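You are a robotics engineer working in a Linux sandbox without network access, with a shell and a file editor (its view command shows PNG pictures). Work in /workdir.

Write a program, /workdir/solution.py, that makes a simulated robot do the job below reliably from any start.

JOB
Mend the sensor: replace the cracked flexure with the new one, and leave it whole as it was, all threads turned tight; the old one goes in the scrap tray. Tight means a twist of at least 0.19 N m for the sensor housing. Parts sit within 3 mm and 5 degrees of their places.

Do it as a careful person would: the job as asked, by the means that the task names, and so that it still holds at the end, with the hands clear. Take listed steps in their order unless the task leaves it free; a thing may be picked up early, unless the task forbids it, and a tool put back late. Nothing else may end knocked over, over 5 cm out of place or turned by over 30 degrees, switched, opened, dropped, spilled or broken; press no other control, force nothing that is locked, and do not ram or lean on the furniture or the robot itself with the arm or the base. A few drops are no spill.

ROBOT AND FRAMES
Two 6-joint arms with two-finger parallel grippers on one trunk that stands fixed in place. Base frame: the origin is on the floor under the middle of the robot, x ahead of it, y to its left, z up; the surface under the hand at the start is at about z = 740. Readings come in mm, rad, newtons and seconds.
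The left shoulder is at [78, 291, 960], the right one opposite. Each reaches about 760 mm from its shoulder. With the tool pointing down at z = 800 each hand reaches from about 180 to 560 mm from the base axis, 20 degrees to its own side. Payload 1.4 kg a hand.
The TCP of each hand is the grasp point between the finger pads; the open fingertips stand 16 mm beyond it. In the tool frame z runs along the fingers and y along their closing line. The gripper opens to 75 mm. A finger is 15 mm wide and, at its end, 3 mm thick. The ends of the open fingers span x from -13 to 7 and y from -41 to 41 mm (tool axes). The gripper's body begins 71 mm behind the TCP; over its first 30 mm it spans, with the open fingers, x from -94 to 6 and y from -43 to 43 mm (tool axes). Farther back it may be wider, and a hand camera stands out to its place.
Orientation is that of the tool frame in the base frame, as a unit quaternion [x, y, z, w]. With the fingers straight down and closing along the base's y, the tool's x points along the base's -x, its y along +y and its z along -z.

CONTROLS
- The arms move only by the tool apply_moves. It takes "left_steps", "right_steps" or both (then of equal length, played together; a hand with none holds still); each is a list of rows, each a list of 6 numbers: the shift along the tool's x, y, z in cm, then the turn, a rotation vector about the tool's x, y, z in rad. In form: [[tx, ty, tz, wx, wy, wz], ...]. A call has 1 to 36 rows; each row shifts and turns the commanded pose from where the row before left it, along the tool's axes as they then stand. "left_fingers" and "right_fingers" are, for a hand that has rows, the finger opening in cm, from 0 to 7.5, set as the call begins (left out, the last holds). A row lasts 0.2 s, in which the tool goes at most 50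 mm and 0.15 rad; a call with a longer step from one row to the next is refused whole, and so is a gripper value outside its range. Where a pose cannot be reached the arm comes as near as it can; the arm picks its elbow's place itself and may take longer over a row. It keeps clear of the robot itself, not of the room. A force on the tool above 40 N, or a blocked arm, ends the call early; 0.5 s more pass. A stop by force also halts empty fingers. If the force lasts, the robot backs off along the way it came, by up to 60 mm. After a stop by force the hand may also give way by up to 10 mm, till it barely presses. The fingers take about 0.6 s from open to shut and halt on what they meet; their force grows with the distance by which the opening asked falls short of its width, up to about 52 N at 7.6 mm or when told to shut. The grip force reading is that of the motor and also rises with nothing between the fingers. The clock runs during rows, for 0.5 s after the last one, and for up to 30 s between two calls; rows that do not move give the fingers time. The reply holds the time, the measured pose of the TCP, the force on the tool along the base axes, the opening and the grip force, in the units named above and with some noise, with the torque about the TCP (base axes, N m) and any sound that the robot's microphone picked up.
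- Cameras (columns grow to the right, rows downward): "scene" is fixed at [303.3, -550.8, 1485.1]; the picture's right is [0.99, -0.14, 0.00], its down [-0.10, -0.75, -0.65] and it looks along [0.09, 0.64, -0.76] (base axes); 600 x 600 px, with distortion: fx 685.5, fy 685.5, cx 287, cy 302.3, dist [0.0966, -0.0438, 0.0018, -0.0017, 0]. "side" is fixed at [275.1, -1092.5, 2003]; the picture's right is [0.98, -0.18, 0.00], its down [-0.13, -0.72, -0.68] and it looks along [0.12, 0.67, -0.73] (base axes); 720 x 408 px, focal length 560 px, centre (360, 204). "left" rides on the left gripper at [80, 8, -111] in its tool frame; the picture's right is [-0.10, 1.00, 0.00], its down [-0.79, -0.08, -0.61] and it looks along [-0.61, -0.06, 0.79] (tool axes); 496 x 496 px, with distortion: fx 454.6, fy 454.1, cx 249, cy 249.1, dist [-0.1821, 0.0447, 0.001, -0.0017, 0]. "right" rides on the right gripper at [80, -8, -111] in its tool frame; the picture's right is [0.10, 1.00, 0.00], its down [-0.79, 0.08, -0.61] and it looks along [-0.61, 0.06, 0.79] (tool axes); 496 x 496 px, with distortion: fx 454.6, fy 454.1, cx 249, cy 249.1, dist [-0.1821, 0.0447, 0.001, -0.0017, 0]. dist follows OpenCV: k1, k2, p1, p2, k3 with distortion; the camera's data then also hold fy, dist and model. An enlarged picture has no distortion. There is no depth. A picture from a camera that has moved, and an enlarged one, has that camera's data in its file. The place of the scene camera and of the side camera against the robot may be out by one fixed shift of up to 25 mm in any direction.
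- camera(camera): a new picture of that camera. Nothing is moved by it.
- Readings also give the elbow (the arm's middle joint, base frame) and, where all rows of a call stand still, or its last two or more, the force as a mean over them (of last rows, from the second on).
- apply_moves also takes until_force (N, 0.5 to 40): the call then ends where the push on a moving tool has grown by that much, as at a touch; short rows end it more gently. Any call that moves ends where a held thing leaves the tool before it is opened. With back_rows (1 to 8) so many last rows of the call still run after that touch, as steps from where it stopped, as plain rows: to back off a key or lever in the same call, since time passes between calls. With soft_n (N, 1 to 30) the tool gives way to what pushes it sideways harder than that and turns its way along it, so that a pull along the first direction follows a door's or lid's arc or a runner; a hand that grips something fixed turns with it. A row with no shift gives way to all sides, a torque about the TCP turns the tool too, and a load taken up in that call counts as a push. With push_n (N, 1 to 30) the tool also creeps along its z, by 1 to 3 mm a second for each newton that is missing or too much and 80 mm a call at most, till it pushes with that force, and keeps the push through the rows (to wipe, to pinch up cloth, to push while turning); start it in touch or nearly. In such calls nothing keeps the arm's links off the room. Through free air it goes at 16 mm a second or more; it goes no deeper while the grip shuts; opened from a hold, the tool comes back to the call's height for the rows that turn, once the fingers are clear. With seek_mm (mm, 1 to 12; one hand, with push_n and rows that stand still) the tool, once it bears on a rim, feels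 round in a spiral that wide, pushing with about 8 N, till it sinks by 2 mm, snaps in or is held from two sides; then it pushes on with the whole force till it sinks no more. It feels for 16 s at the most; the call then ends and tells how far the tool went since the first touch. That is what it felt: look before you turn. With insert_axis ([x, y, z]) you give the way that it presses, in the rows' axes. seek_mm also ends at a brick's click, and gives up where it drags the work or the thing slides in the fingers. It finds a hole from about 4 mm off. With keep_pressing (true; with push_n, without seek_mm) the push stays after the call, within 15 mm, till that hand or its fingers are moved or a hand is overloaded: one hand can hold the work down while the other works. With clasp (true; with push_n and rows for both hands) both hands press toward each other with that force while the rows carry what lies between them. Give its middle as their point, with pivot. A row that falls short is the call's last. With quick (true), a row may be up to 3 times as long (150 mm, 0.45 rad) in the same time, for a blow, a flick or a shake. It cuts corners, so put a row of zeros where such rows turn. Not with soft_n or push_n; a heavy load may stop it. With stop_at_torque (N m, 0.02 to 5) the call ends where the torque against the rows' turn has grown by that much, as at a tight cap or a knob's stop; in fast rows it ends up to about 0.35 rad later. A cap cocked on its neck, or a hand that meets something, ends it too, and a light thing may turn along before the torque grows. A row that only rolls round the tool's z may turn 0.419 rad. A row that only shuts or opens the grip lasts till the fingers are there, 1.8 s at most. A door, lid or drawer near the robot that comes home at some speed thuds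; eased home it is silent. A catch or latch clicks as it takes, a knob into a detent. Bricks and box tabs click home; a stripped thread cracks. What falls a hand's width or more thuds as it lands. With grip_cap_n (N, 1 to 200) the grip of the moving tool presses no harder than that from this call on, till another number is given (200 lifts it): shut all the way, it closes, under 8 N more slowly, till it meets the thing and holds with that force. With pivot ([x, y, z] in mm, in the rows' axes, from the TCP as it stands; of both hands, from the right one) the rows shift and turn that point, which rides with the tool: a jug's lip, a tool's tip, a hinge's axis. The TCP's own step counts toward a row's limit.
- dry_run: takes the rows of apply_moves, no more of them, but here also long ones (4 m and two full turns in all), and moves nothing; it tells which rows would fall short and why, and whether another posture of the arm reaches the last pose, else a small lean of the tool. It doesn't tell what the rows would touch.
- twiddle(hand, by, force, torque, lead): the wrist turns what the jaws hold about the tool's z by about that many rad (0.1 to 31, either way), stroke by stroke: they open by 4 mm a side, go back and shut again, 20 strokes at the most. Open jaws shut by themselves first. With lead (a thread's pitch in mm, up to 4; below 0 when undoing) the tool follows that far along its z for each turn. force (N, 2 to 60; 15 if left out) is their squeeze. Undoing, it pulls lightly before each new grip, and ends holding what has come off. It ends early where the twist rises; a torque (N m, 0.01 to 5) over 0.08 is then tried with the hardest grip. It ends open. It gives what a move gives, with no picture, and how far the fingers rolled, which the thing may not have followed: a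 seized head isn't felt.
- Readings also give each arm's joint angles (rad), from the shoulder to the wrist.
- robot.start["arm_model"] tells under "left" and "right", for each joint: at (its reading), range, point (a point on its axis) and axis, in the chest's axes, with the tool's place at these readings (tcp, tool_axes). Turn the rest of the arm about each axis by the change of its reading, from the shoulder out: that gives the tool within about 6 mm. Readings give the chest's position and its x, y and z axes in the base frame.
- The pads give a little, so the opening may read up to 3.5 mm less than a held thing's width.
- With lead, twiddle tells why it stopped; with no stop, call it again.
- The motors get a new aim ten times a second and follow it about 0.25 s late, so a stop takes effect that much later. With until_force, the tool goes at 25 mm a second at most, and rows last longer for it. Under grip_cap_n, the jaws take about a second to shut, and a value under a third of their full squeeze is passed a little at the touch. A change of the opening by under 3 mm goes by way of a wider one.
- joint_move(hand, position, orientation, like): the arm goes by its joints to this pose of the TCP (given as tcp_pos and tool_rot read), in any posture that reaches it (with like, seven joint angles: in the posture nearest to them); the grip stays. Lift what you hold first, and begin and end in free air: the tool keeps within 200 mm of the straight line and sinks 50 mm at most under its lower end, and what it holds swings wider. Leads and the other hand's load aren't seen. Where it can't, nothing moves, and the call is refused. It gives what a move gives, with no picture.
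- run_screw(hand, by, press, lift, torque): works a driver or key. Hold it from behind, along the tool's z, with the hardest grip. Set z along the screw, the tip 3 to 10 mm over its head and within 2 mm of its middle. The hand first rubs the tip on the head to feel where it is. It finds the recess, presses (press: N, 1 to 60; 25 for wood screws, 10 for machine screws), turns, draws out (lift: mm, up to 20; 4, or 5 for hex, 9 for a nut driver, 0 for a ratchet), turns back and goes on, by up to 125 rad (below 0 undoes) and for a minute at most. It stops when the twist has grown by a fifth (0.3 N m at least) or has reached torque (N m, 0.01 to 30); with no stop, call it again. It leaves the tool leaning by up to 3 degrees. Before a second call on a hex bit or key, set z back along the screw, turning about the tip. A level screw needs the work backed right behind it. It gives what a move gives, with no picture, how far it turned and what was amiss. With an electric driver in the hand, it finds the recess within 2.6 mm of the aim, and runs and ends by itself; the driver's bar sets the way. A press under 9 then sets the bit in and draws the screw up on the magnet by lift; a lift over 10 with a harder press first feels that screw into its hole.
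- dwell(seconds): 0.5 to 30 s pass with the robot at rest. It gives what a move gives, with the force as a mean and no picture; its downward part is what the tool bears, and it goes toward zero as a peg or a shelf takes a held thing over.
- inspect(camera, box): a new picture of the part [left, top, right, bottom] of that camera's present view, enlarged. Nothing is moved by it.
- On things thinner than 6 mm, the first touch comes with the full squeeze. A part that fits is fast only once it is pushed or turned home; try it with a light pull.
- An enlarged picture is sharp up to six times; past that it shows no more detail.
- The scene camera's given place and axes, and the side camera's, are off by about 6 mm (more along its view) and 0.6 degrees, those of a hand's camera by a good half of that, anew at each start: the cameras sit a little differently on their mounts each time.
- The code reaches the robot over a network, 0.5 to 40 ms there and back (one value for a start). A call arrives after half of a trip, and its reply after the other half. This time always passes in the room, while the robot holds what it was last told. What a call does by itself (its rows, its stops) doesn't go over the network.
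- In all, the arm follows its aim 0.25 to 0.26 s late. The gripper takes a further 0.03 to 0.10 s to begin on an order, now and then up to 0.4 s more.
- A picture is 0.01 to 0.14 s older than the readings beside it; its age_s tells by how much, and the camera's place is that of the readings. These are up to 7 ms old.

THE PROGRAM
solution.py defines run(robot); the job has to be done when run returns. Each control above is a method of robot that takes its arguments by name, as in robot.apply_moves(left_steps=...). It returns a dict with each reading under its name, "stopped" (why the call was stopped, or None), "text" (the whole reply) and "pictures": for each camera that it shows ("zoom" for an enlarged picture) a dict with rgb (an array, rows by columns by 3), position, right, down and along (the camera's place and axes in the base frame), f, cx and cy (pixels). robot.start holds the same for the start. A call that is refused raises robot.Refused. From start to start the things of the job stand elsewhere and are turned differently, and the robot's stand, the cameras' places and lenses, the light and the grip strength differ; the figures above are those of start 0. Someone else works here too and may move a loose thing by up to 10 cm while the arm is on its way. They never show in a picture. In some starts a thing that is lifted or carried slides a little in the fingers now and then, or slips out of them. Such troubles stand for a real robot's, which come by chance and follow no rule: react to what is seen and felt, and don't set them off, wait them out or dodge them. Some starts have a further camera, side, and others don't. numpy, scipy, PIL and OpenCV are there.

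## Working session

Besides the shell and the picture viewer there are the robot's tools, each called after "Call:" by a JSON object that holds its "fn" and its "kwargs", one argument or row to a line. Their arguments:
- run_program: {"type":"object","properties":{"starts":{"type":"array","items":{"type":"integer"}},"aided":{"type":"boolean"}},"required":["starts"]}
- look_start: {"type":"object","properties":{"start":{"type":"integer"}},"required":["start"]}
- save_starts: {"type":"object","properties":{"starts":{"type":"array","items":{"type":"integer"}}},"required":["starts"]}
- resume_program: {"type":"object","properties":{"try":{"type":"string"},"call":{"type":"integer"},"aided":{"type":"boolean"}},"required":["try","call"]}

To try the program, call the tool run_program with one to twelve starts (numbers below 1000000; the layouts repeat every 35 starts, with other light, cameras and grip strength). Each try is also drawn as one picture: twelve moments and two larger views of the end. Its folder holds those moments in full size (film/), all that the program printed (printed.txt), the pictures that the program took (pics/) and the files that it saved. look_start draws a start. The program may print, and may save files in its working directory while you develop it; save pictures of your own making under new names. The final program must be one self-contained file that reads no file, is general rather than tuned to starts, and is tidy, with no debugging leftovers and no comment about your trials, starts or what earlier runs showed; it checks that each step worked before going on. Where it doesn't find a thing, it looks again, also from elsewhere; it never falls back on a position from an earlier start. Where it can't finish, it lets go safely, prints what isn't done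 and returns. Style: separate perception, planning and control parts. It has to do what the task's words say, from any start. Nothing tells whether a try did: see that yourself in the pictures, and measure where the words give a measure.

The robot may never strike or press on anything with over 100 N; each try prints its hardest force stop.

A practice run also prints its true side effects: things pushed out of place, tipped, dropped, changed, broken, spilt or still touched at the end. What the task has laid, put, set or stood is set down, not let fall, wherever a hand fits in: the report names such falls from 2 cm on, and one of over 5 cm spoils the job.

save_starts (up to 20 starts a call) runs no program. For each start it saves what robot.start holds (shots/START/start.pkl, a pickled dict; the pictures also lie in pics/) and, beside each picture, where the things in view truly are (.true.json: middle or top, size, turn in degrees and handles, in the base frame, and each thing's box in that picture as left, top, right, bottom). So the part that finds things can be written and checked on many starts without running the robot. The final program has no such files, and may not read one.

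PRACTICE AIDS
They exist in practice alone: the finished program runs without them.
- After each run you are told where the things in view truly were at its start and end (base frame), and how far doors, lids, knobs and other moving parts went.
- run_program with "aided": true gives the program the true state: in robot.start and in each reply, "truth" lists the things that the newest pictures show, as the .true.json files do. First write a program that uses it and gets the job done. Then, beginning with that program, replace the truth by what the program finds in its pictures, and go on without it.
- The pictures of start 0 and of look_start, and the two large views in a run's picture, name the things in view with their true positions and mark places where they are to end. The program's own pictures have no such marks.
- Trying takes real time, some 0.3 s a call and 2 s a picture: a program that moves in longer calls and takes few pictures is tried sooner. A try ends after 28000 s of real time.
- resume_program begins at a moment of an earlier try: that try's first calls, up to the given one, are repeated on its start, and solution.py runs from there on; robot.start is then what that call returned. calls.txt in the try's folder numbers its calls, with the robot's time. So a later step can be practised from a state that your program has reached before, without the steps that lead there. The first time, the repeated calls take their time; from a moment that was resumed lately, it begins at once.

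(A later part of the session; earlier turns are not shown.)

```bash
cd /workdir && wc -l src/* && cat b.sh && cat src/a_geometry.py src/b_parts.py
```

```text
  310 src/a_geometry.py
  111 src/b_parts.py
  422 src/c_vision.py
  183 src/d_control.py
  270 src/e_planning.py
  238 src/f_scout.py
  404 src/g_job.py
   68 src/z_debug.py
 2006 total
#!/bin/bash
# ./b.sh [state.pkl]  : development build;  ./b.sh final : tidy build
cd /workdir
if [ "$1" = final ]; then cat src/[a-y]_*.py | grep -v '#D$' | sed 's/  #F$//' > solution.py
else cat src/[a-z]_*.py | grep -v '#F$' > solution.py; [ -n "$1" ] && echo "RESUME = '/workdir/$1'" >> solution.py; fi
python -m py_compile solution.py && wc -l solution.py; python -m pyflakes solution.py 2>/dev/null | head
"""Mend the force sensor: take it apart, swap the flexure, put it together again.

Lengths are in mm, angles in rad, poses are 4 x 4 matrices. The work frame is the
robot's base frame, pinned to the sensor's base plate as the hand cameras see it.
"""
import copy
import itertools

import cv2
import numpy as np
from scipy.spatial.transform import Rotation


class Trouble(Exception):
    """A step did not work."""


class Moved(Trouble):
    """A thing is not where the plan took it to be."""


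# ======================================================================== geometry

UP = np.array([0.0, 0.0, 1.0])
MIDDLE = np.array([400.0, 0.0, 800.0])  # of the space that the hands work in


def rot(w):
    return Rotation.from_rotvec(w).as_matrix()


def rotvec(R):
    return Rotation.from_matrix(R).as_rotvec()


def pose(p=(0, 0, 0), R=np.eye(3)):
    T = np.eye(4)
    T[:3, :3], T[:3, 3] = R, p
    return T


def upright(p, yaw=0.0):
    return pose(p, rot(yaw * UP))


def inv(T):
    return pose(-T[:3, :3].T @ T[:3, 3], T[:3, :3].T)


def apply(T, points):
    return np.asarray(points, float) @ T[:3, :3].T + T[:3, 3]


def unit(v):
    return v / np.maximum(np.linalg.norm(v, axis=-1, keepdims=True), 1e-12)


def norm(v):
    return float(np.linalg.norm(v))


def wrap(angle, period=2 * np.pi):
    return (angle + period / 2) % period - period / 2


def yaw_of(T):
    return np.arctan2(-T[..., 0, 1], T[..., 1, 1])


def lean_of(T):
    return np.arccos(np.clip(T[2, 2], -1, 1))


def apart(A, B):
    """Level distance between two poses."""
    return norm(A[:2, 3] - B[:2, 3])


def raised(T, dz):
    return pose(dz * UP) @ T


def at_height(T, z):
    return raised(T, z - T[2, 3])


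def levelled(T, pivot):
    """T, set upright by a turn about its point pivot."""
    return upright(apply(T, pivot), yaw_of(T)) @ pose(-np.array(pivot, float))


def backed(T, distance):
    """The tool pose T, drawn back along the fingers."""
    return T @ pose(-distance * UP)


def spun(T, angle):
    """T, turned about its own z."""
    return T @ upright((0, 0, 0), angle)


def offset(A, B):
    """Shift and turn that lead from pose A to pose B, in the work frame's axes."""
    return np.r_[B[:3, 3] - A[:3, 3], rotvec(B[:3, :3] @ A[:3, :3].T)]


def displaced(T, d):
    T = np.array(T, float)
    T[..., :3, 3] += d[..., :3]
    T[..., :3, :3] = rot(d[..., 3:]) @ T[..., :3, :3]
    return T


def line(A, B, pace, turn=0.12):
    """Poses along the straight way from A to B, at most pace mm and turn rad apart."""
    way = offset(A, B)
    count = int(max(1, np.ceil(norm(way[:3]) / pace), np.ceil(norm(way[3:]) / turn)))
    return [displaced(A, way * k / count) for k in range(1, count + 1)]


def tool_pose(p, yaw, pitch=0.0):
    """Fingers down, closing line level; pitch leans the fingertips away from the camera."""
    return pose(p, rot(yaw * UP) @ rot([0, -pitch, 0]) @ np.diag([-1.0, 1.0, -1.0]))


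def circle(radius, count):
    a = (np.arange(count) + 0.5) * 2 * np.pi / count
    return radius * np.c_[np.cos(a), np.sin(a), 0 * a]


def slab(start, way, low, high):
    way = np.where(np.abs(way) < 1e-9, 1e-9, way)
    a, b = (low - start) / way, (high - start) / way
    return np.minimum(a, b), np.maximum(a, b)


def across(points, out, eye):
    """Normals of a level edge that are square to the line of sight; out is its normal in the level."""
    N = unit(np.cross(np.cross(UP, out), points - eye))
    return N * np.sign((N * out).sum(1))[:, None]


class Box:
    """A flat block with rounded edges."""

    def __init__(self, low, high, bevel=0.0):
        self.low, self.high, self.bevel = np.array(low, float), np.array(high, float), bevel
        self.top = self.high[2]

    def beside(self, points):
        """Level distance of points from the solid, below zero within its outline."""
        x, y = (np.maximum(self.low[k] - points[..., k], points[..., k] - self.high[k]) for k in (0, 1))
        return np.hypot(np.maximum(x, 0), np.maximum(y, 0)) + np.minimum(np.maximum(x, y), 0)

    def entry(self, eye, ways, grow=0.0):
        """Where each ray eye + t * way enters the solid (inf if it misses)."""
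        a, b = slab(eye, ways, self.low - grow, self.high + grow)
        return np.where(a.max(1) < b.min(1), a.max(1), np.inf)

    def outline(self, eye, step=2.5):
        """Points and outward normals of the outline as seen from eye."""
        low, high, points, normals = self.low + self.bevel, self.high - self.bevel, [], []
        for k, sign in itertools.product((0, 1), (-1, 1)):
            along = np.arange(self.low[1 - k] + 2, self.high[1 - k] - 1.99, step)
            P = np.zeros((len(along), 3))
            P[:, 1 - k], P[:, k] = along, high[k] if sign > 0 else low[k]
            P[:, 2] = low[2] if (eye[k] - P[0, k]) * sign > 0 else high[2]
            N = across(P, np.tile(sign * np.eye(3)[k], (len(P), 1)), eye)
            points.append(P + self.bevel * N)
            normals.append(N)
        return np.vstack(points), np.vstack(normals)


class Cylinder:
    """An upright cylinder."""

    def __init__(self, radius, low, high, xy=(0, 0)):
        self.radius, self.low, self.high, self.xy = radius, low, high, np.array(xy, float)
        self.top = high

    def shifted(self, dz):
        return type(self)(self.radius, self.low + dz, self.high + dz, self.xy)

    def hull(self, grow=0.0):
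        rim = circle(self.radius + grow, 16)
        return np.vstack([rim + [*self.xy, self.low - grow], rim + [*self.xy, self.high + grow]])

    def beside(self, points):
        return np.hypot(points[..., 0] - self.xy[0], points[..., 1] - self.xy[1]) - self.radius

    def entry(self, eye, ways, grow=0.0):
        o = eye[:2] - self.xy
        A, B = np.maximum((ways[:, :2] ** 2).sum(1), 1e-12), ways[:, :2] @ o
        D = B * B - A * (o @ o - (self.radius + grow) ** 2)
        root = np.sqrt(np.maximum(D, 0))
        a, b = slab(eye[2], ways[:, 2], self.low - grow, self.high + grow)
        a, b = np.maximum(a, (-B - root) / A), np.minimum(b, (root - B) / A)
        return np.where((D > 0) & (a < b), a, np.inf)

    def rims(self):
        """Heights of the round edges that are wide enough to be seen."""
        return (self.high - 0.2, self.low + 0.2) if self.radius > 3 else ()

    def sides(self, eye, step=2.0):
        """Points and outward normals of the two straight outlines."""
        o = eye[:2] - self.xy
        z = np.arange(self.low + 1, self.high - 0.99, step) if norm(o) > 1.05 * self.radius else np.zeros(0)
        half = np.arccos(min(1.0, self.radius / max(norm(o), 1e-9)))
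        a = np.repeat(np.arctan2(o[1], o[0]) + np.array([-half, half]), len(z))
        N = np.c_[np.cos(a), np.sin(a), 0 * a]
        return N * self.radius + np.c_[np.tile(self.xy, (len(a), 1)), np.tile(z, 2)], N


class Ball(Cylinder):
    """The ball that fills a cylinder as high as it is wide."""

    @property
    def centre(self):
        return np.r_[self.xy, self.low + self.radius]

    def entry(self, eye, ways, grow=0.0):
        t = ways @ (self.centre - eye) / (ways ** 2).sum(1)
        depth = (self.radius + grow) ** 2 - ((eye + t[:, None] * ways - self.centre) ** 2).sum(1)
        return np.where(depth > 0, t - np.sqrt(np.abs(depth) / (ways ** 2).sum(1)), np.inf)

    def rims(self):
        return ()

    def sides(self, eye, step=1.0):
        way = unit(eye - self.centre)
        level = unit(np.cross(UP + 1e-6, way))
        N = circle(1.0, int(2 * np.pi * self.radius / step)) @ np.array([level, np.cross(way, level), way])
        return self.centre + self.radius * N, N


def in_sight(points, eye, solids, grow=0.0, reach=1.0):
    """Which points no solid hides; with reach=inf, which have none behind them either."""
    free = np.ones(len(points), bool)
    for solid in solids:
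        free &= solid.entry(eye, points - eye, grow) >= reach
    return free


class Chain:
    """Kinematics of one arm."""

    def __init__(self, start, side):
        model = start["arm_model"][side]
        chest = pose(start["chest position"], np.array(start["chest axes"]).T)
        self.used = [k for k, axis in enumerate(model["axis"]) if norm(axis) > 0.5]
        self.at, self.limits = np.array(model["at"])[self.used], np.array(model["range"])[self.used]
        self.points = apply(chest, np.array(model["point"])[self.used])
        self.axes = unit(np.array(model["axis"])[self.used] @ chest[:3, :3].T)
        self.tool = chest @ pose(model["tcp"], rot(rotvec(np.array(model["tool_axes"]).T)))
        self.sense, self.shoulder = np.sign(self.axes[0, 2]), self.points[0]

    def forward(self, q):
        """Tool axes, tool place and Jacobian for each row of joint angles."""
        R, shift, axes, points = np.tile(np.eye(3), (len(q), 1, 1)), np.zeros((len(q), 3)), [], []
        for k in range(6):
            axes.append(R @ self.axes[k])
            points.append(R @ self.points[k] + shift)
            R = R @ rot((q[:, k] - self.at[k])[:, None] * self.axes[k])
            shift = points[-1] - R @ self.points[k]
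        p, axes, points = R @ self.tool[:3, 3] + shift, np.stack(axes, 1), np.stack(points, 1)
        jacobian = np.concatenate([np.cross(axes, p[:, None] - points), axes], 2).transpose(0, 2, 1)
        return R @ self.tool[:3, :3], p, jacobian

    def bearing(self, points):
        way = points - self.shoulder
        return np.arctan2(way[..., 1], way[..., 0])

    def inverse(self, poses, near=None):
        """Joint angles for each pose, and how far they miss it."""
        if near is None:
            bearing = self.bearing(poses[:, :3, 3])
            q = np.tile([0, 0.7, 1.3, 1.1, 1.57, 0], (len(poses), 1))
            q[:, 0], q[:, 5] = self.sense * bearing, self.sense * wrap(bearing - yaw_of(poses))
        else:
            q = near.copy()
        weight = np.array([1, 1, 1, 200, 200, 200.0])
        for _ in range(9 if near is None else 4):
            R, p, J = self.forward(q)
            turn = rotvec(poses[:, :3, :3] @ R.transpose(0, 2, 1))
            miss, J = np.c_[poses[:, :3, 3] - p, turn] * weight, J * weight[:, None]
            Jt = J.transpose(0, 2, 1)
            step = np.linalg.solve(Jt @ J + 30 * np.eye(6), Jt @ miss[..., None])[..., 0]
            q += step / np.maximum(1, np.abs(step).max(1, keepdims=True) / 0.4)
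            q[:, 2] = np.maximum(q[:, 2], 0.3)
        return q, np.linalg.norm(miss, axis=1)

    def between(self, A, B, pace):
        """Poses from A to B, with all joints turning evenly."""
        ends = np.array([A, B])
        first, last = self.inverse(ends, self.inverse(ends)[0])[0]
        R, p, _ = self.forward(np.linspace(first, last, int(np.abs(last - first) @ [400, 400, 300, 250, 200, 80] / pace / 1.5) + 2))
        return np.array([A, *map(pose, p[1:-1], R[1:-1]), B])

    def margin(self, q):
        """Distance of the nearest joint from its limit, or of the elbow from nearly straight."""
        low = np.where(np.arange(6) == 2, 0.4, self.limits[:, 0])
        return np.minimum(q - low, self.limits[:, 1] - q).min(1)

    def sensitivity(self, q):
        """How offsets of the joints, of the tool and of the arm's foot displace the tool."""
        R, p, J = self.forward(q)
        tool, foot = np.zeros((len(q), 6, 6)), np.tile(np.eye(6), (len(q), 1, 1))
        tool[:, :3, :3] = tool[:, 3:, 3:] = R
        foot[:, :3, 3:] = np.cross(np.eye(3), p[:, None] - MIDDLE).transpose(0, 2, 1)
        return np.concatenate([J, tool, foot], 2)


# =========================================================================== things

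TABLE = 740.0
PIN_SPACING = 19.7
PIN_TOP = 76.0
THREAD_LENGTH, LEAD = 4.6, 1.5 / (2 * np.pi)  # LEAD: the housing's rise for each rad


def round_mark(radius, z, xy=(0, 0)):
    """Points and outward normals of a level circle."""
    out = circle(1.0, int(np.clip(radius * 3, 14, 80)))
    return out * radius + [*xy, z], out


def polygon_mark(corners, z, step=1.8):
    """Points and outward normals of a level polygon whose corners go round to the left."""
    corners, points, normals = np.c_[corners, np.full(len(corners), z)], [], []
    for a, b in zip(corners, np.roll(corners, -1, 0)):
        count = max(1, int(norm(b - a) / step))
        points.append(a + (np.arange(count)[:, None] + 0.5) / count * (b - a))
        normals.append(np.tile(unit(np.cross(b - a, UP)), (count, 1)))
    return np.vstack(points), np.vstack(normals)


def joined(marks):
    return np.vstack([m[0] for m in marks]), np.vstack([m[1] for m in marks])


def rectangle(x, y, centre=(0, 0)):
    return np.array([(x, y), (-x, y), (-x, -y), (x, -y)]) + centre


class Part:
    """A part of the sensor, with its origin in the middle of its underside.

    seat is its height over the table when fitted, body the cylinder that the fingers take,
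    tip how high over the origin the fingertips end, marks the edges on the body's top.
    """

    def __init__(self, name, seat, colour, body, marks, tip=3.3, more=(), pinned=False):
        self.name, self.seat, self.colour, self.body, self.tip, self.pinned = name, seat, colour, body, tip, pinned
        self.solids, self.marks = [body, *more], marks
        self.height = max(solid.high for solid in self.solids)


def ring(name, seat, colour, height, bore, pattern=()):
    holes = [round_mark(2.65, height, (0, side * PIN_SPACING)) for side in (-1, 1)]
    marks = [round_mark(bore, height), *holes, *(polygon_mark(corners, height) for corners in pattern)]
    return Part(name, seat, colour, Cylinder(25.15, 0, height), marks, pinned=True)


WINDOW = np.array([(7.3, 1.9), (14.6, 1.9), (10.6, 10.6), (1.9, 14.6), (1.9, 7.3)])
WINDOWS = [WINDOW @ rot(k * np.pi / 2 * UP)[:2, :2] for k in range(4)]
GAUGES = [rectangle(2, 3, centre) for centre in rectangle(10.5, 5)]

OLD = ring("cracked flexure", 32, "warm", 12, 4.45, WINDOWS)
NEW = ring("new flexure", 32, "plain", 12, 4.45, WINDOWS)
SPACER = ring("brass spacer", 44, "warm", 10, 14.0)
GAUGE = ring("gauge board", 54, "green", 12, 7.2, GAUGES)
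CLAMP = ring("pressure ring", 66, "plain", 10.4, 14.0)
HOUSING = Part("housing", 24, "blue", Cylinder(29.3, 0, 58.3), [round_mark(5.6, 58.3)], tip=33)
RUBY = Ball(3.7, 84.1, 91.5)
STYLUS = Part("stylus", 36, "red", Cylinder(9, 46.4, 62), [], tip=49.5,
              more=[Cylinder(4, 0, 46.4), Cylinder(2, 62, 84.5), RUBY])
AS_FOUND = [OLD, SPACER, GAUGE, CLAMP, HOUSING, STYLUS]
MENDED = [NEW, SPACER, GAUGE, CLAMP, HOUSING, STYLUS]

# The base's frame lies on the table, with y through its two tabs and its two pins.
PLATE = [Box((-50, -50, 0), (50, 50, 11.8), 0.9), Box((-11.85, 45, 0), (11.85, 72.65, 3.7), 0.6),
         Box((-11.85, -72.65, 0), (11.85, -45, 3.7), 0.6)]
PLATE_OUTLINE = [(50, -50), (50, 50), (12, 50), (12, 72.5), (-12, 72.5), (-12, 50),
                 (-50, 50), (-50, -50), (-12, -50), (-12, -72.5), (12, -72.5), (12, -50)]
COLLAR = Cylinder(29.2, 12, 24)
BOSS = Cylinder(25.5, 24, 31.6)
PINS = [Cylinder(2, 32, PIN_TOP - 2, (0, side * PIN_SPACING)) for side in (-1, 1)]

TRAY_FLOOR, TRAY_WALL = 4.0, 25.0
TRAY = [Box((-55, -55, 0), (55, 55, TRAY_FLOOR)),
        Box((-55, -55, 0), (-51, 55, TRAY_WALL)), Box((51, -55, 0), (55, 55, TRAY_WALL)),
        Box((-55, -55, 0), (55, -51, TRAY_WALL)), Box((-55, 51, 0), (55, 55, TRAY_WALL))]
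SPARES = Box((-85, -45, 0), (85, 45, 6))
SOCKET, SOCKET_BORE = Cylinder(8.5, 6, 36, (45, 0)), 4.9


def stacked(parts, origin):
    """The solids and marks of parts that sit as in the sensor, measured from the height origin."""
    if HOUSING in parts:
        parts = parts[parts.index(HOUSING):]
    solids = [solid.shifted(part.seat - origin) for part in parts for solid in part.solids]
    marks = [(P + (part.seat - origin) * UP, out) for part in parts for P, out in part.marks]
    return solids, marks


class Pile:
    """One part, or several on top of each other. T is the pose of the lowest (None if it is lost),
    depth how far the pile must rise to come free of what it sits in, hints the sites where it may be if lost.
    """

    def __init__(self, parts, T, depth=0.0):
        self.parts, self.T, self.depth, self.foot = list(parts), T, depth, parts[0]
        self.solids, self.marks = stacked(self.parts, self.foot.seat)
        self.hints = []
        self.height = max(solid.high for solid in self.solids)
        self.width = 2 * self.foot.body.radius
        self.opening = min(75.0, self.width + 16)
        self.name = " + ".join(part.name for part in parts)

    def hull(self, grow=0.0):
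        return np.vstack([solid.hull(grow) for solid in self.solids])
```

```bash
cd /workdir && cat src/c_vision.py
```

```text
# ====================================================================== perception

class View:
    """A picture with its lens; place is the camera's pose in the work frame."""

    def __init__(self, picture):
        self.rgb = np.asarray(picture["rgb"])
        self.size = np.array(self.rgb.shape[1::-1])
        axes = np.array([picture["right"], picture["down"], picture["along"]], float).T
        self.place = pose(picture["position"], rot(rotvec(axes)))
        self.focal = np.array([picture["f"], picture.get("fy", picture["f"])], float)
        self.centre = np.array([picture["cx"], picture["cy"]], float) - 0.5
        self.dist = np.array(picture.get("dist", [0] * 5), float)
        self.image = cv2.GaussianBlur(np.sqrt(self.rgb.astype(np.float32) / 255), (0, 0), 0.7)
        self.blocked = np.zeros(self.rgb.shape[:2], np.uint8)

    def pixels(self, Q):
        """Pixels of points in the camera's frame."""
        depth = np.maximum(Q[..., 2], 1e-3)
        x, y = Q[..., 0] / depth, Q[..., 1] / depth
        r = np.minimum(x * x + y * y, 1.2)
        k1, k2, p1, p2, k3 = self.dist
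        gain = 1 + r * (k1 + r * (k2 + r * k3))
        bent = [x * gain + 2 * p1 * x * y + p2 * (r + 2 * x * x), y * gain + p1 * (r + 2 * y * y) + 2 * p2 * x * y]
        return np.clip(np.stack(bent, -1) * self.focal + self.centre, -2e4, 2e4)

    def project(self, points):
        """Pixels of points in the work frame."""
        return self.pixels(apply(inv(self.place), points))

    def shows(self, uv):
        """Which pixels lie in the picture and are not blocked."""
        inside = (uv > 3).all(-1) & (uv < self.size - 4).all(-1)
        ij = np.clip(np.round(uv), 0, self.size - 1).astype(int)
        return inside & (self.blocked[ij[..., 1], ij[..., 0]] == 0)

    def block(self, points):
        """Rule out the part of the picture that a convex body with these corners covers."""
        cv2.fillConvexPoly(self.blocked, cv2.convexHull(self.project(points).astype(np.int32)), 1)

    def without(self, bodies):
        """The same view with these bodies blocked too, as far as they lie ahead of the camera."""
        view = copy.copy(self)
        view.blocked = self.blocked.copy()
        for points in bodies:
            if apply(inv(self.place), points)[:, 2].min() > 20:
                view.block(points)
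        return view

    def aim_at(self, z):
        """The point at height z in the middle of the picture's upper half."""
        way = self.place[:3, :3] @ [0, -0.15, 1]
        return self.place[:3, 3] + way * (z - self.place[2, 3]) / min(way[2], -0.5)

    def sample(self, uv):
        uv = uv.astype(np.float32)
        return cv2.remap(self.image, uv[..., 0], uv[..., 1], cv2.INTER_LINEAR, borderMode=cv2.BORDER_REPLICATE)

    def from_above(self, centre, half, step):
        """The level through centre, redrawn as seen from above: its points, their colours, which are seen."""
        ticks = np.arange(-(half // step), half // step + 1) * step
        points = np.stack(np.meshgrid(ticks, ticks, [0], indexing="ij"), -1)[:, :, 0] + np.asarray(centre, float)
        uv = self.project(points)
        return points, self.sample(uv), self.shows(uv)

    def edge_near(self, uv, normals, polarity, reach):
        """Distance along each normal to the best edge, and that edge's contrast."""
        count = int(np.ceil(reach * 2)) + 3
        steps = np.arange(-count, count + 1) * 0.5
        grid, along = uv[:, None] + steps[None, :, None] * normals[:, None], normals[:, None, ::-1] * [-1, 1]
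        profile = sum(self.sample(grid + a * along) for a in (-1.5, 0, 1.5)) / 3
        slope, steps = profile[:, 2:] - profile[:, :-2], steps[1:-1]
        size = np.where(slope.sum(2) * polarity[:, None] < 0, 0, np.linalg.norm(slope, axis=2) / np.sqrt(3))
        peak = np.zeros(size.shape, bool)
        peak[:, 1:-1] = (size[:, 1:-1] >= size[:, :-2]) & (size[:, 1:-1] > size[:, 2:])
        best = np.argmax(peak * size * np.exp(-(steps / reach) ** 2), 1).clip(1, len(steps) - 2)
        rows = np.arange(len(best))
        a, b, c = size[rows, best - 1], size[rows, best], size[rows, best + 1]
        between = np.clip(0.25 * (a - c) / np.minimum(a - 2 * b + c, -1e-9), -0.5, 0.5)
        return steps[best] + between, b * peak[rows, best]


# ---- edge models: each maps the eye, in the model's frame, to edge points, their outward
# normals and their polarity (1: brighter outside, 0: either)

def edge_set(groups):
    """Join groups of (points, normals, polarity, which of them count)."""
    return (np.vstack([P[keep] for P, _, _, keep in groups]), np.vstack([N[keep] for _, N, _, keep in groups]),
            np.concatenate([np.full(int(keep.sum()), float(sign)) for _, _, sign, keep in groups]))


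def round_model(solids, marks=(), screens=(), boxes=()):
    """Cylinders with marks on them; screens hide edges, boxes are dark against the table."""
    rims = {}
    for solid in solids:
        for z in solid.rims():
            rims.setdefault((round(solid.radius / 2 - 0.1), round(z)), round_mark(solid.radius - 0.05, z, solid.xy))
    level, out = joined([*rims.values(), *marks])

    def model(eye):
        P, N = joined([(level, across(level, out, eye)), *(solid.sides(eye) for solid in solids)])
        groups = [(P, N, 0, in_sight(P, eye, solids, -0.45) & in_sight(P, eye, screens, 0.2))]
        for box in boxes:
            P, N = box.outline(eye)
            others = [*solids, *screens, *(b for b in boxes if b is not box)]
            groups.append((P, N, 1, in_sight(P, eye, others, 1.5, np.inf)))
        return edge_set(groups)
    return model


def base_model(tower, unsure=()):
    """The base with the parts on it; the unsure ones only hide what lies behind them."""
    sure = [part for part in tower if part not in unsure]
    screens = [Cylinder(solid.radius + 1, solid.low, solid.high + 6) for solid in stacked(list(unsure), 0)[0]]
    solids, marks = stacked(sure, 0) if HOUSING not in unsure else ([], [])
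    return round_model([COLLAR, *([] if HOUSING in tower else PINS), *solids], marks, [BOSS, *screens], PLATE)


FINGER_EDGES = [((3.9, 0, 16), (-3.5, 0, 16), 5, (0, -1, 0)), ((-6.2, 0, 14.8), (-20.9, 0, -2.4), 16, (0, -1, 0)),
                ((6, 3.27, 12.9), (6, 7.3, -9.2), 12, (0, 1, 0)), ((5.6, 0.8, 16.2), (5.8, 1.8, 16.4), 3, (0, 0, 1))]
FINGER_HULLS = [[(7, -0.5, 17.5), (-6, -0.5, 17.5), (7, 3.6, 17.5), (7, 9, -13), (7, -0.5, -13), (-31, -0.5, -13)],
                [(7, 8.5, -11), (7, -0.5, -11), (-29, -0.5, -11), (7, 33, -62), (7, -0.5, -62), (-72, -0.5, -62)]]
PALM = [(x, y, z) for x in (-90, 8) for y in (-50, 50) for z in (-62, -70)]


def on_finger(points, gap, side):
    return (np.asarray(points, float) + [0, gap / 2, 0]) * [1, side, 1]


def finger_model(gap):
    def model(eye):
        groups = []
        for side, (a, b, count, out) in itertools.product((-1, 1), FINGER_EDGES):
            P = on_finger(np.linspace(a, b, count), gap, side)
            N = unit(np.cross(P[-1] - P[0], P - eye))
            groups.append((P, N * np.sign(N @ (np.array(out) * [1, side, 1]))[:, None], 1, np.ones(count, bool)))
        return edge_set(groups)
    return model


def block_gripper(view, tool, gap):
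    for side, hull in itertools.product((-1, 1), FINGER_HULLS):
        view.block(apply(tool, on_finger(hull, gap, side)))
    view.block(apply(tool, PALM))


# ---- fitting a model to a picture

def spread(*deviations):
    return np.diag(np.square(deviations))


class Fit:
    """Pose T of a model in the work frame, found by drawing its edges onto the picture's.

    The guess holds with the covariance doubt (three shifts, three turns about the point pivot,
    in the model's axes). share tells how many of the edges in view were found.
    """

    def __init__(self, view, model, guess, doubt, reaches, pivot=(0, 0, 0), start=np.zeros(6)):
        pivot, prior, camera = np.array(pivot, float), np.linalg.inv(doubt), inv(view.place)
        self.T, self.share, self.count, self.cov = self.stepped(guess, start, pivot), 0.0, 0, doubt
        slack = max(0.8, 0.33 * view.focal[0] / max(50.0, norm(apply(camera @ guess, pivot))))
        for reach in np.array(reaches) * slack / 0.8:
            P, uv, normals, polarity = self.edges(view, model)
            if len(P) < 12:
                return
            shift, contrast = view.edge_near(uv, normals, polarity, reach)
            found, trust = uv + shift[:, None] * normals, np.clip((contrast - 0.004) / 0.016, 0, 1)
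            for scale in np.maximum(reach * np.array([0.5, 0.4, 0.3]), 0.6 * slack):
                local = camera @ self.T
                Q = apply(local, P)
                uv = view.pixels(Q)
                miss = ((found - uv) * normals).sum(1)
                G = ((view.pixels(Q + 0.01 * local[:3, :3].T[:, None]) - uv) * normals).sum(2).T / 0.01
                J, weight = np.c_[G, np.cross(P - pivot, G)], trust / (1 + (miss / scale) ** 2) ** 2 / scale ** 2
                drift = inv(guess) @ self.T
                H = J.T @ (J * weight[:, None]) + prior
                pull = prior @ np.r_[apply(drift, pivot) - pivot, rotvec(drift[:3, :3])]
                self.T = self.stepped(self.T, np.linalg.solve(H, J.T @ (weight * miss) - pull), pivot)
        good = (np.abs(((found - view.project(apply(self.T, P))) * normals).sum(1)) < 1.3 * slack) & (trust > 0.15)
        self.points, self.good = P, good
        if pull @ doubt @ pull < 30:
            self.share, self.count, self.cov = good.mean(), int(good.sum()), np.linalg.inv(H)

    @staticmethod
    def stepped(T, step, pivot):
        return T @ pose(step[:3] + pivot, rot(step[3:])) @ pose(-pivot)

    def holds(self, share, count):
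        return self.share >= share and self.count >= count

    @property
    def merit(self):
        return self.count * self.share ** 2

    def edges(self, view, model):
        local = inv(view.place) @ self.T
        P, N, polarity = model(inv(local)[:3, 3])
        Q, M = apply(local, P), N @ local[:3, :3].T
        uv = view.pixels(Q)
        normals = unit(view.pixels(Q + 0.1 * unit(np.cross(M, Q))) - uv)[:, ::-1] * [1, -1]
        normals *= np.sign(((view.pixels(Q + 0.1 * M) - uv) * normals).sum(1))[:, None]
        seen = view.shows(uv) & (Q[:, 2] > 10)
        return P[seen], uv[seen], normals[seen], polarity[seen]


NARROW, WIDE = (4, 3, 2, 1.5, 1.5), (14, 10, 7, 5, 3, 2, 1.5, 1.5)


def best_of(fits):
    return max(fits, key=lambda fit: fit.merit, default=None)


def best_fit(view, model, guess, doubt, pivot=(0, 0, 0), tries=8, enough=0.85, credit=lambda T: 1.0):
    """Fit from the guess and from poses scattered round it, until one explains the picture well.

    credit rates a pose by other signs than the edges.
    """
    rng, best = np.random.default_rng(0), None
    scattered = ((WIDE[1:], 0.7 * rng.multivariate_normal(np.zeros(6), doubt)) for _ in range(tries))
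    for reaches, start in [(NARROW, np.zeros(6)), (WIDE, np.zeros(6)), *scattered]:
        if start.any() and best.share > enough:
            break
        fit = Fit(view, model, guess, doubt, reaches, pivot, start)
        fit.share *= credit(fit.T)
        best = best_of([best or fit, fit])
    return best


def fit_mount(view, mount, gap):
    """The tool as its own camera sees it, from the outline of the open fingers."""
    doubt, tool = spread(4, 4, 4, 0.003, 0.003, 0.003), view.place @ inv(mount)
    return best_of([Fit(view, finger_model(gap), tool, doubt, WIDE[2:], mount[:3, 3], np.r_[shift, 0, 0, 0])
                    for shift in itertools.product((-5, 0, 5), (-4, 0, 4), (-4, 4))])


# ---- colours

def hues(colours):
    """log(red / green) and log(blue / green)."""
    level = np.log(colours ** 2 + 0.008)
    return level[..., 0] - level[..., 1], level[..., 2] - level[..., 1]


def coloured(colours, name):
    red, blue = hues(colours)
    kinds = {"red": red > 0.65, "blue": (red < -0.2) & (blue > 0.1), "green": (red < -0.12) & (blue <= 0.1),
             "warm": (red > 0.12) & (red <= 0.65) & (blue < -0.38)}
    return kinds[name] if name in kinds else ~np.any(list(kinds.values()), 0)


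def colour_share(view, points, name):
    uv = view.project(points)
    uv = uv[view.shows(uv)]
    return coloured(view.sample(uv[None])[0], name).mean() if len(uv) > 3 else np.nan


def colours_match(view, pile, T):
    """Whether each part of the pile shows its colour, were the pile at T."""
    eye = apply(inv(T), view.place[:3, 3])
    for part in pile.parts:
        body = part.body.shifted(part.seat - pile.foot.seat)
        if part is STYLUS:
            points = circle(1.5, 8) + RUBY.centre + (part.seat - pile.foot.seat) * UP
        else:
            points = np.vstack([circle(body.radius, 60) + (body.low + body.high) / 2 * UP,
                                circle(body.radius - 2.5, 40 * part.pinned) + body.high * UP])
            points = points[in_sight(points, eye, pile.solids, -0.45)]
        if colour_share(view, apply(T, points), part.colour) < 0.25:
            return False
    return True


# ---- finding things from a rough idea of where they are

def peaks(score, count, spacing):
    """Indices of the highest, well separated values in a stack of maps."""
    top, found = score.max(0), []
    for _ in range(count):
        i, j = np.unravel_index(np.argmax(top), top.shape)
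        found.append((int(np.argmax(score[:, i, j])), i, j, top[i, j]))
        top[max(0, i - spacing):i + spacing, max(0, j - spacing):j + spacing] = -np.inf
    return found


def match_outline(view, mark, centre, half, yaws=(0.0,), step=1.0, count=4):
    """Places and yaws near centre at which the picture has edges like the level outline mark."""
    P, out = mark
    pad, bins = int(np.abs(P[:, :2]).max() * 1.42 / step) + 2, 12
    points, colours, seen = view.from_above(centre + P[0, 2] * UP, half + pad * step, step)
    slopes = np.stack([cv2.Sobel(colours, cv2.CV_32F, k, 1 - k) for k in (0, 1)], -1) / 8
    slopes = np.take_along_axis(slopes, np.linalg.norm(slopes, axis=3).argmax(2)[..., None, None], 2)[:, :, 0]
    size, angle = np.linalg.norm(slopes, axis=2), np.arctan2(slopes[..., 1], slopes[..., 0])
    size = size / (size + 0.012) * cv2.erode(seen.astype(np.uint8), np.ones((3, 3)))
    maps = [cv2.GaussianBlur((size * np.cos(2 * (angle - k * np.pi / bins))).astype(np.float32), (0, 0), 0.6)
            for k in range(bins)]
    maps = [(m + cv2.dilate(m, np.ones((3, 3)))) / 2 for m in maps]
    width = len(points) - 2 * pad
    score = np.zeros((len(yaws), width, width), np.float32)
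    for k, yaw in enumerate(yaws):
        cells = np.round(P @ rot(yaw * UP).T / step).astype(int) + pad
        kinds = np.round((np.arctan2(out[:, 1], out[:, 0]) + yaw) * bins / np.pi).astype(int) % bins
        for (i, j, _), kind in zip(cells, kinds):
            score[k] += maps[kind][i:i + width, j:j + width]
    return [(upright([*points[i + pad, j + pad, :2], centre[2]], yaws[k]), value / len(P))
            for k, i, j, value in peaks(score, count, int(6 / step) + 1) if value / len(P) > 0.08]


def match_patch(view, colour, size, z, centre, half, step=3.0):
    """Pose on the table of a rectangle of this colour near centre, and how well it matches."""
    points, colours, seen = view.from_above([*centre[:2], z], half + max(size), step)
    votes = np.where(coloured(colours, colour), 1, -1).astype(np.float32) * seen
    ticks = np.arange(-int(norm(size) / step) - 5, int(norm(size) / step) + 6) * step
    cells = np.stack(np.meshgrid(ticks, ticks, indexing="ij"), -1)
    yaws, score = np.arange(0, np.pi / 2 if size[0] == size[1] else np.pi, np.pi / 36), []
    for yaw in yaws:
        excess = (np.abs(cells @ rot(yaw * UP)[:2, :2]) - size).max(-1)
        kernel = np.where(excess < 0, 1, np.where(excess < 15, -1, 0)).astype(np.float32)
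        score.append(cv2.filter2D(votes, -1, kernel / np.abs(kernel).sum(), borderType=cv2.BORDER_CONSTANT))
    k, i, j, value = peaks(np.array(score), 1, 1)[0]
    return upright([*points[i, j, :2], TABLE], yaws[k]), value


def find_base(view, tower, yaws, unsure=()):
    """The sensor's base anywhere in the picture, though the camera's place is only roughly known."""
    points, colours, seen = view.from_above([*view.aim_at(TABLE)[:2], TABLE + 12], 380, 4.0)
    if not seen.any():
        return None
    light = colours.mean(2)
    dark = cv2.blur(((light < 0.8 * np.median(light[seen])) & seen).astype(np.float32), (25, 25))
    around = cv2.blur(((light < 0.8 * np.median(light[seen])) & seen).astype(np.float32), (45, 45))
    model, fits = base_model(tower, unsure), []
    for _, i, j, _ in peaks((dark - around)[None], 3, 20):
        found = [match for dz in (-14, 0, 14) for match in match_outline(
            view, polygon_mark(PLATE_OUTLINE, 8, 4), slid(view, points[i, j], TABLE + dz), 56, yaws, 2.0, 1)]
        for T, _ in sorted(found, key=lambda match: -match[1])[:2]:
            fits.append(best_fit(view, model, T, spread(6, 6, 10, 0.06, 0.06, 0.06), tries=5))
        if fits and best_of(fits).share > 0.8 and best_of(fits).count > 150:
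            break
    return best_of(fits)


def slid(view, point, z):
    """The point at height z on the same line of sight."""
    eye = view.place[:3, 3]
    return eye + (point - eye) * (z - eye[2]) / (point[2] - eye[2])


def screens_of(pile, depth):
    """What hides the foot of a pile that sits so deep in its place."""
    return [Cylinder(SOCKET.radius, 0, depth)] if pile.foot is STYLUS and depth else []


def fit_pile(view, pile, T, doubt, screens=(), tries=6):
    """Refine the pose T of a pile. In a stack, the gauge board's green band tells the rings' edges apart."""
    def credit(T):
        if GAUGE not in pile.parts or len(pile.parts) == 1:
            return 1.0
        out, height = circle(1.0, 40), GAUGE.seat - pile.foot.seat
        out = out[out @ unit(apply(inv(T), view.place[:3, 3])) > 0.25]
        band = np.vstack([out * GAUGE.body.radius + (height + z) * UP for z in (3, 9)])
        return 0.55 + 0.6 * np.nan_to_num(colour_share(view, apply(T, band), "green"), nan=0.75)

    middle = (pile.foot.body.low + pile.foot.body.high) / 2 * UP
    return best_fit(view, round_model(pile.solids, pile.marks, screens), T, doubt, middle, tries, credit=credit)


def find_pile(view, pile, centre, half, lean=0.03, screens=(), yaw=0.0):
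    """A pile that stands within half of centre, its yaw given as near to yaw as its symmetry lets."""
    top = pile.parts[-1]
    face, rise = top.body, top.seat - pile.foot.seat
    rim = round_mark(face.radius - 0.2, face.high + rise)
    pattern = joined([rim, *((P + rise * UP, out) for P, out in top.marks)])
    yaws = yaw + np.arange(-12, 12) * np.pi / 24 if top.pinned else (yaw,)
    fits, doubt = [], spread(4, 4, 5, lean, lean, 0.1)
    for rough, _ in match_outline(view, rim if top.pinned else pattern, centre, half, count=3 if half < 60 else 8):
        for T, _ in match_outline(view, pattern, rough[:3, 3], 3, yaws, count=1):
            if colours_match(view, pile, T):
                turns = (0, wrap(yaw_of(T) + np.pi / 2 - yaw, np.pi) + yaw - yaw_of(T)) if top.pinned else (0,)
                found = [fit_pile(view, pile, spun(T, turn), doubt, screens, 2) for turn in turns]
                fits += [fit for fit in found if colours_match(view, pile, fit.T)]
        if fits and best_of(fits).share > 0.85:
            break
    return best_of(fits)


def fit_spares(view, T):
    """Refine the spares board's pose; the fit counts for nothing unless the socket shows at the right end."""
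    model = round_model([SOCKET], [round_mark(SOCKET_BORE, SOCKET.high, SOCKET.xy)], boxes=[SPARES])
    fit = best_fit(view, model, T, spread(4, 4, 3, 0.015, 0.015, 0.05), np.r_[SOCKET.xy, SOCKET.high], 4, 0.78)
    if fit.share and (fit.good & (fit.points[:, 2] > SPARES.top + 2)).sum() < 25:
        fit.share = 0.0
    return fit


def fit_tray(view, T):
    """Refine the tray's pose by its outline against the table."""
    box = Box((-55, -55, 0), (55, 55, TRAY_WALL), 1.0)

    def model(eye):
        P, N = box.outline(eye)
        return edge_set([(P, N, 0, np.abs(P[:, :2]).min(1) < 44)])
    fit = best_fit(view, model, T, spread(5, 5, 3, 0.015, 0.015, 0.08), tries=5)
    if not colour_share(view, apply(fit.T, circle(42, 40) + TRAY_FLOOR * UP), "red") > 0.6:
        fit.share = 0.0
    return fit


def bare_table(view, centre, half, step):
    """Which cells of a grid round centre the picture shows as plain, empty table."""
    _, colours, seen = view.from_above(centre, half, step)
    colours = cv2.GaussianBlur(colours, (0, 0), 0.6)
    (red, blue), light = hues(colours), np.log(colours.mean(2) + 1e-3)
    beige = seen & (red > 0.02) & (red < 0.4) & (blue < -0.08) & (blue > -0.42)
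    if beige.sum() < 100:
        return beige & False
    alike = np.hypot(red - np.median(red[beige]), blue - np.median(blue[beige])) < 0.1
    smooth = cv2.morphologyEx(light, cv2.MORPH_GRADIENT, np.ones((3, 3))) < 0.08
    return seen & alike & smooth & (light > np.median(light[beige]) - 0.3)
```

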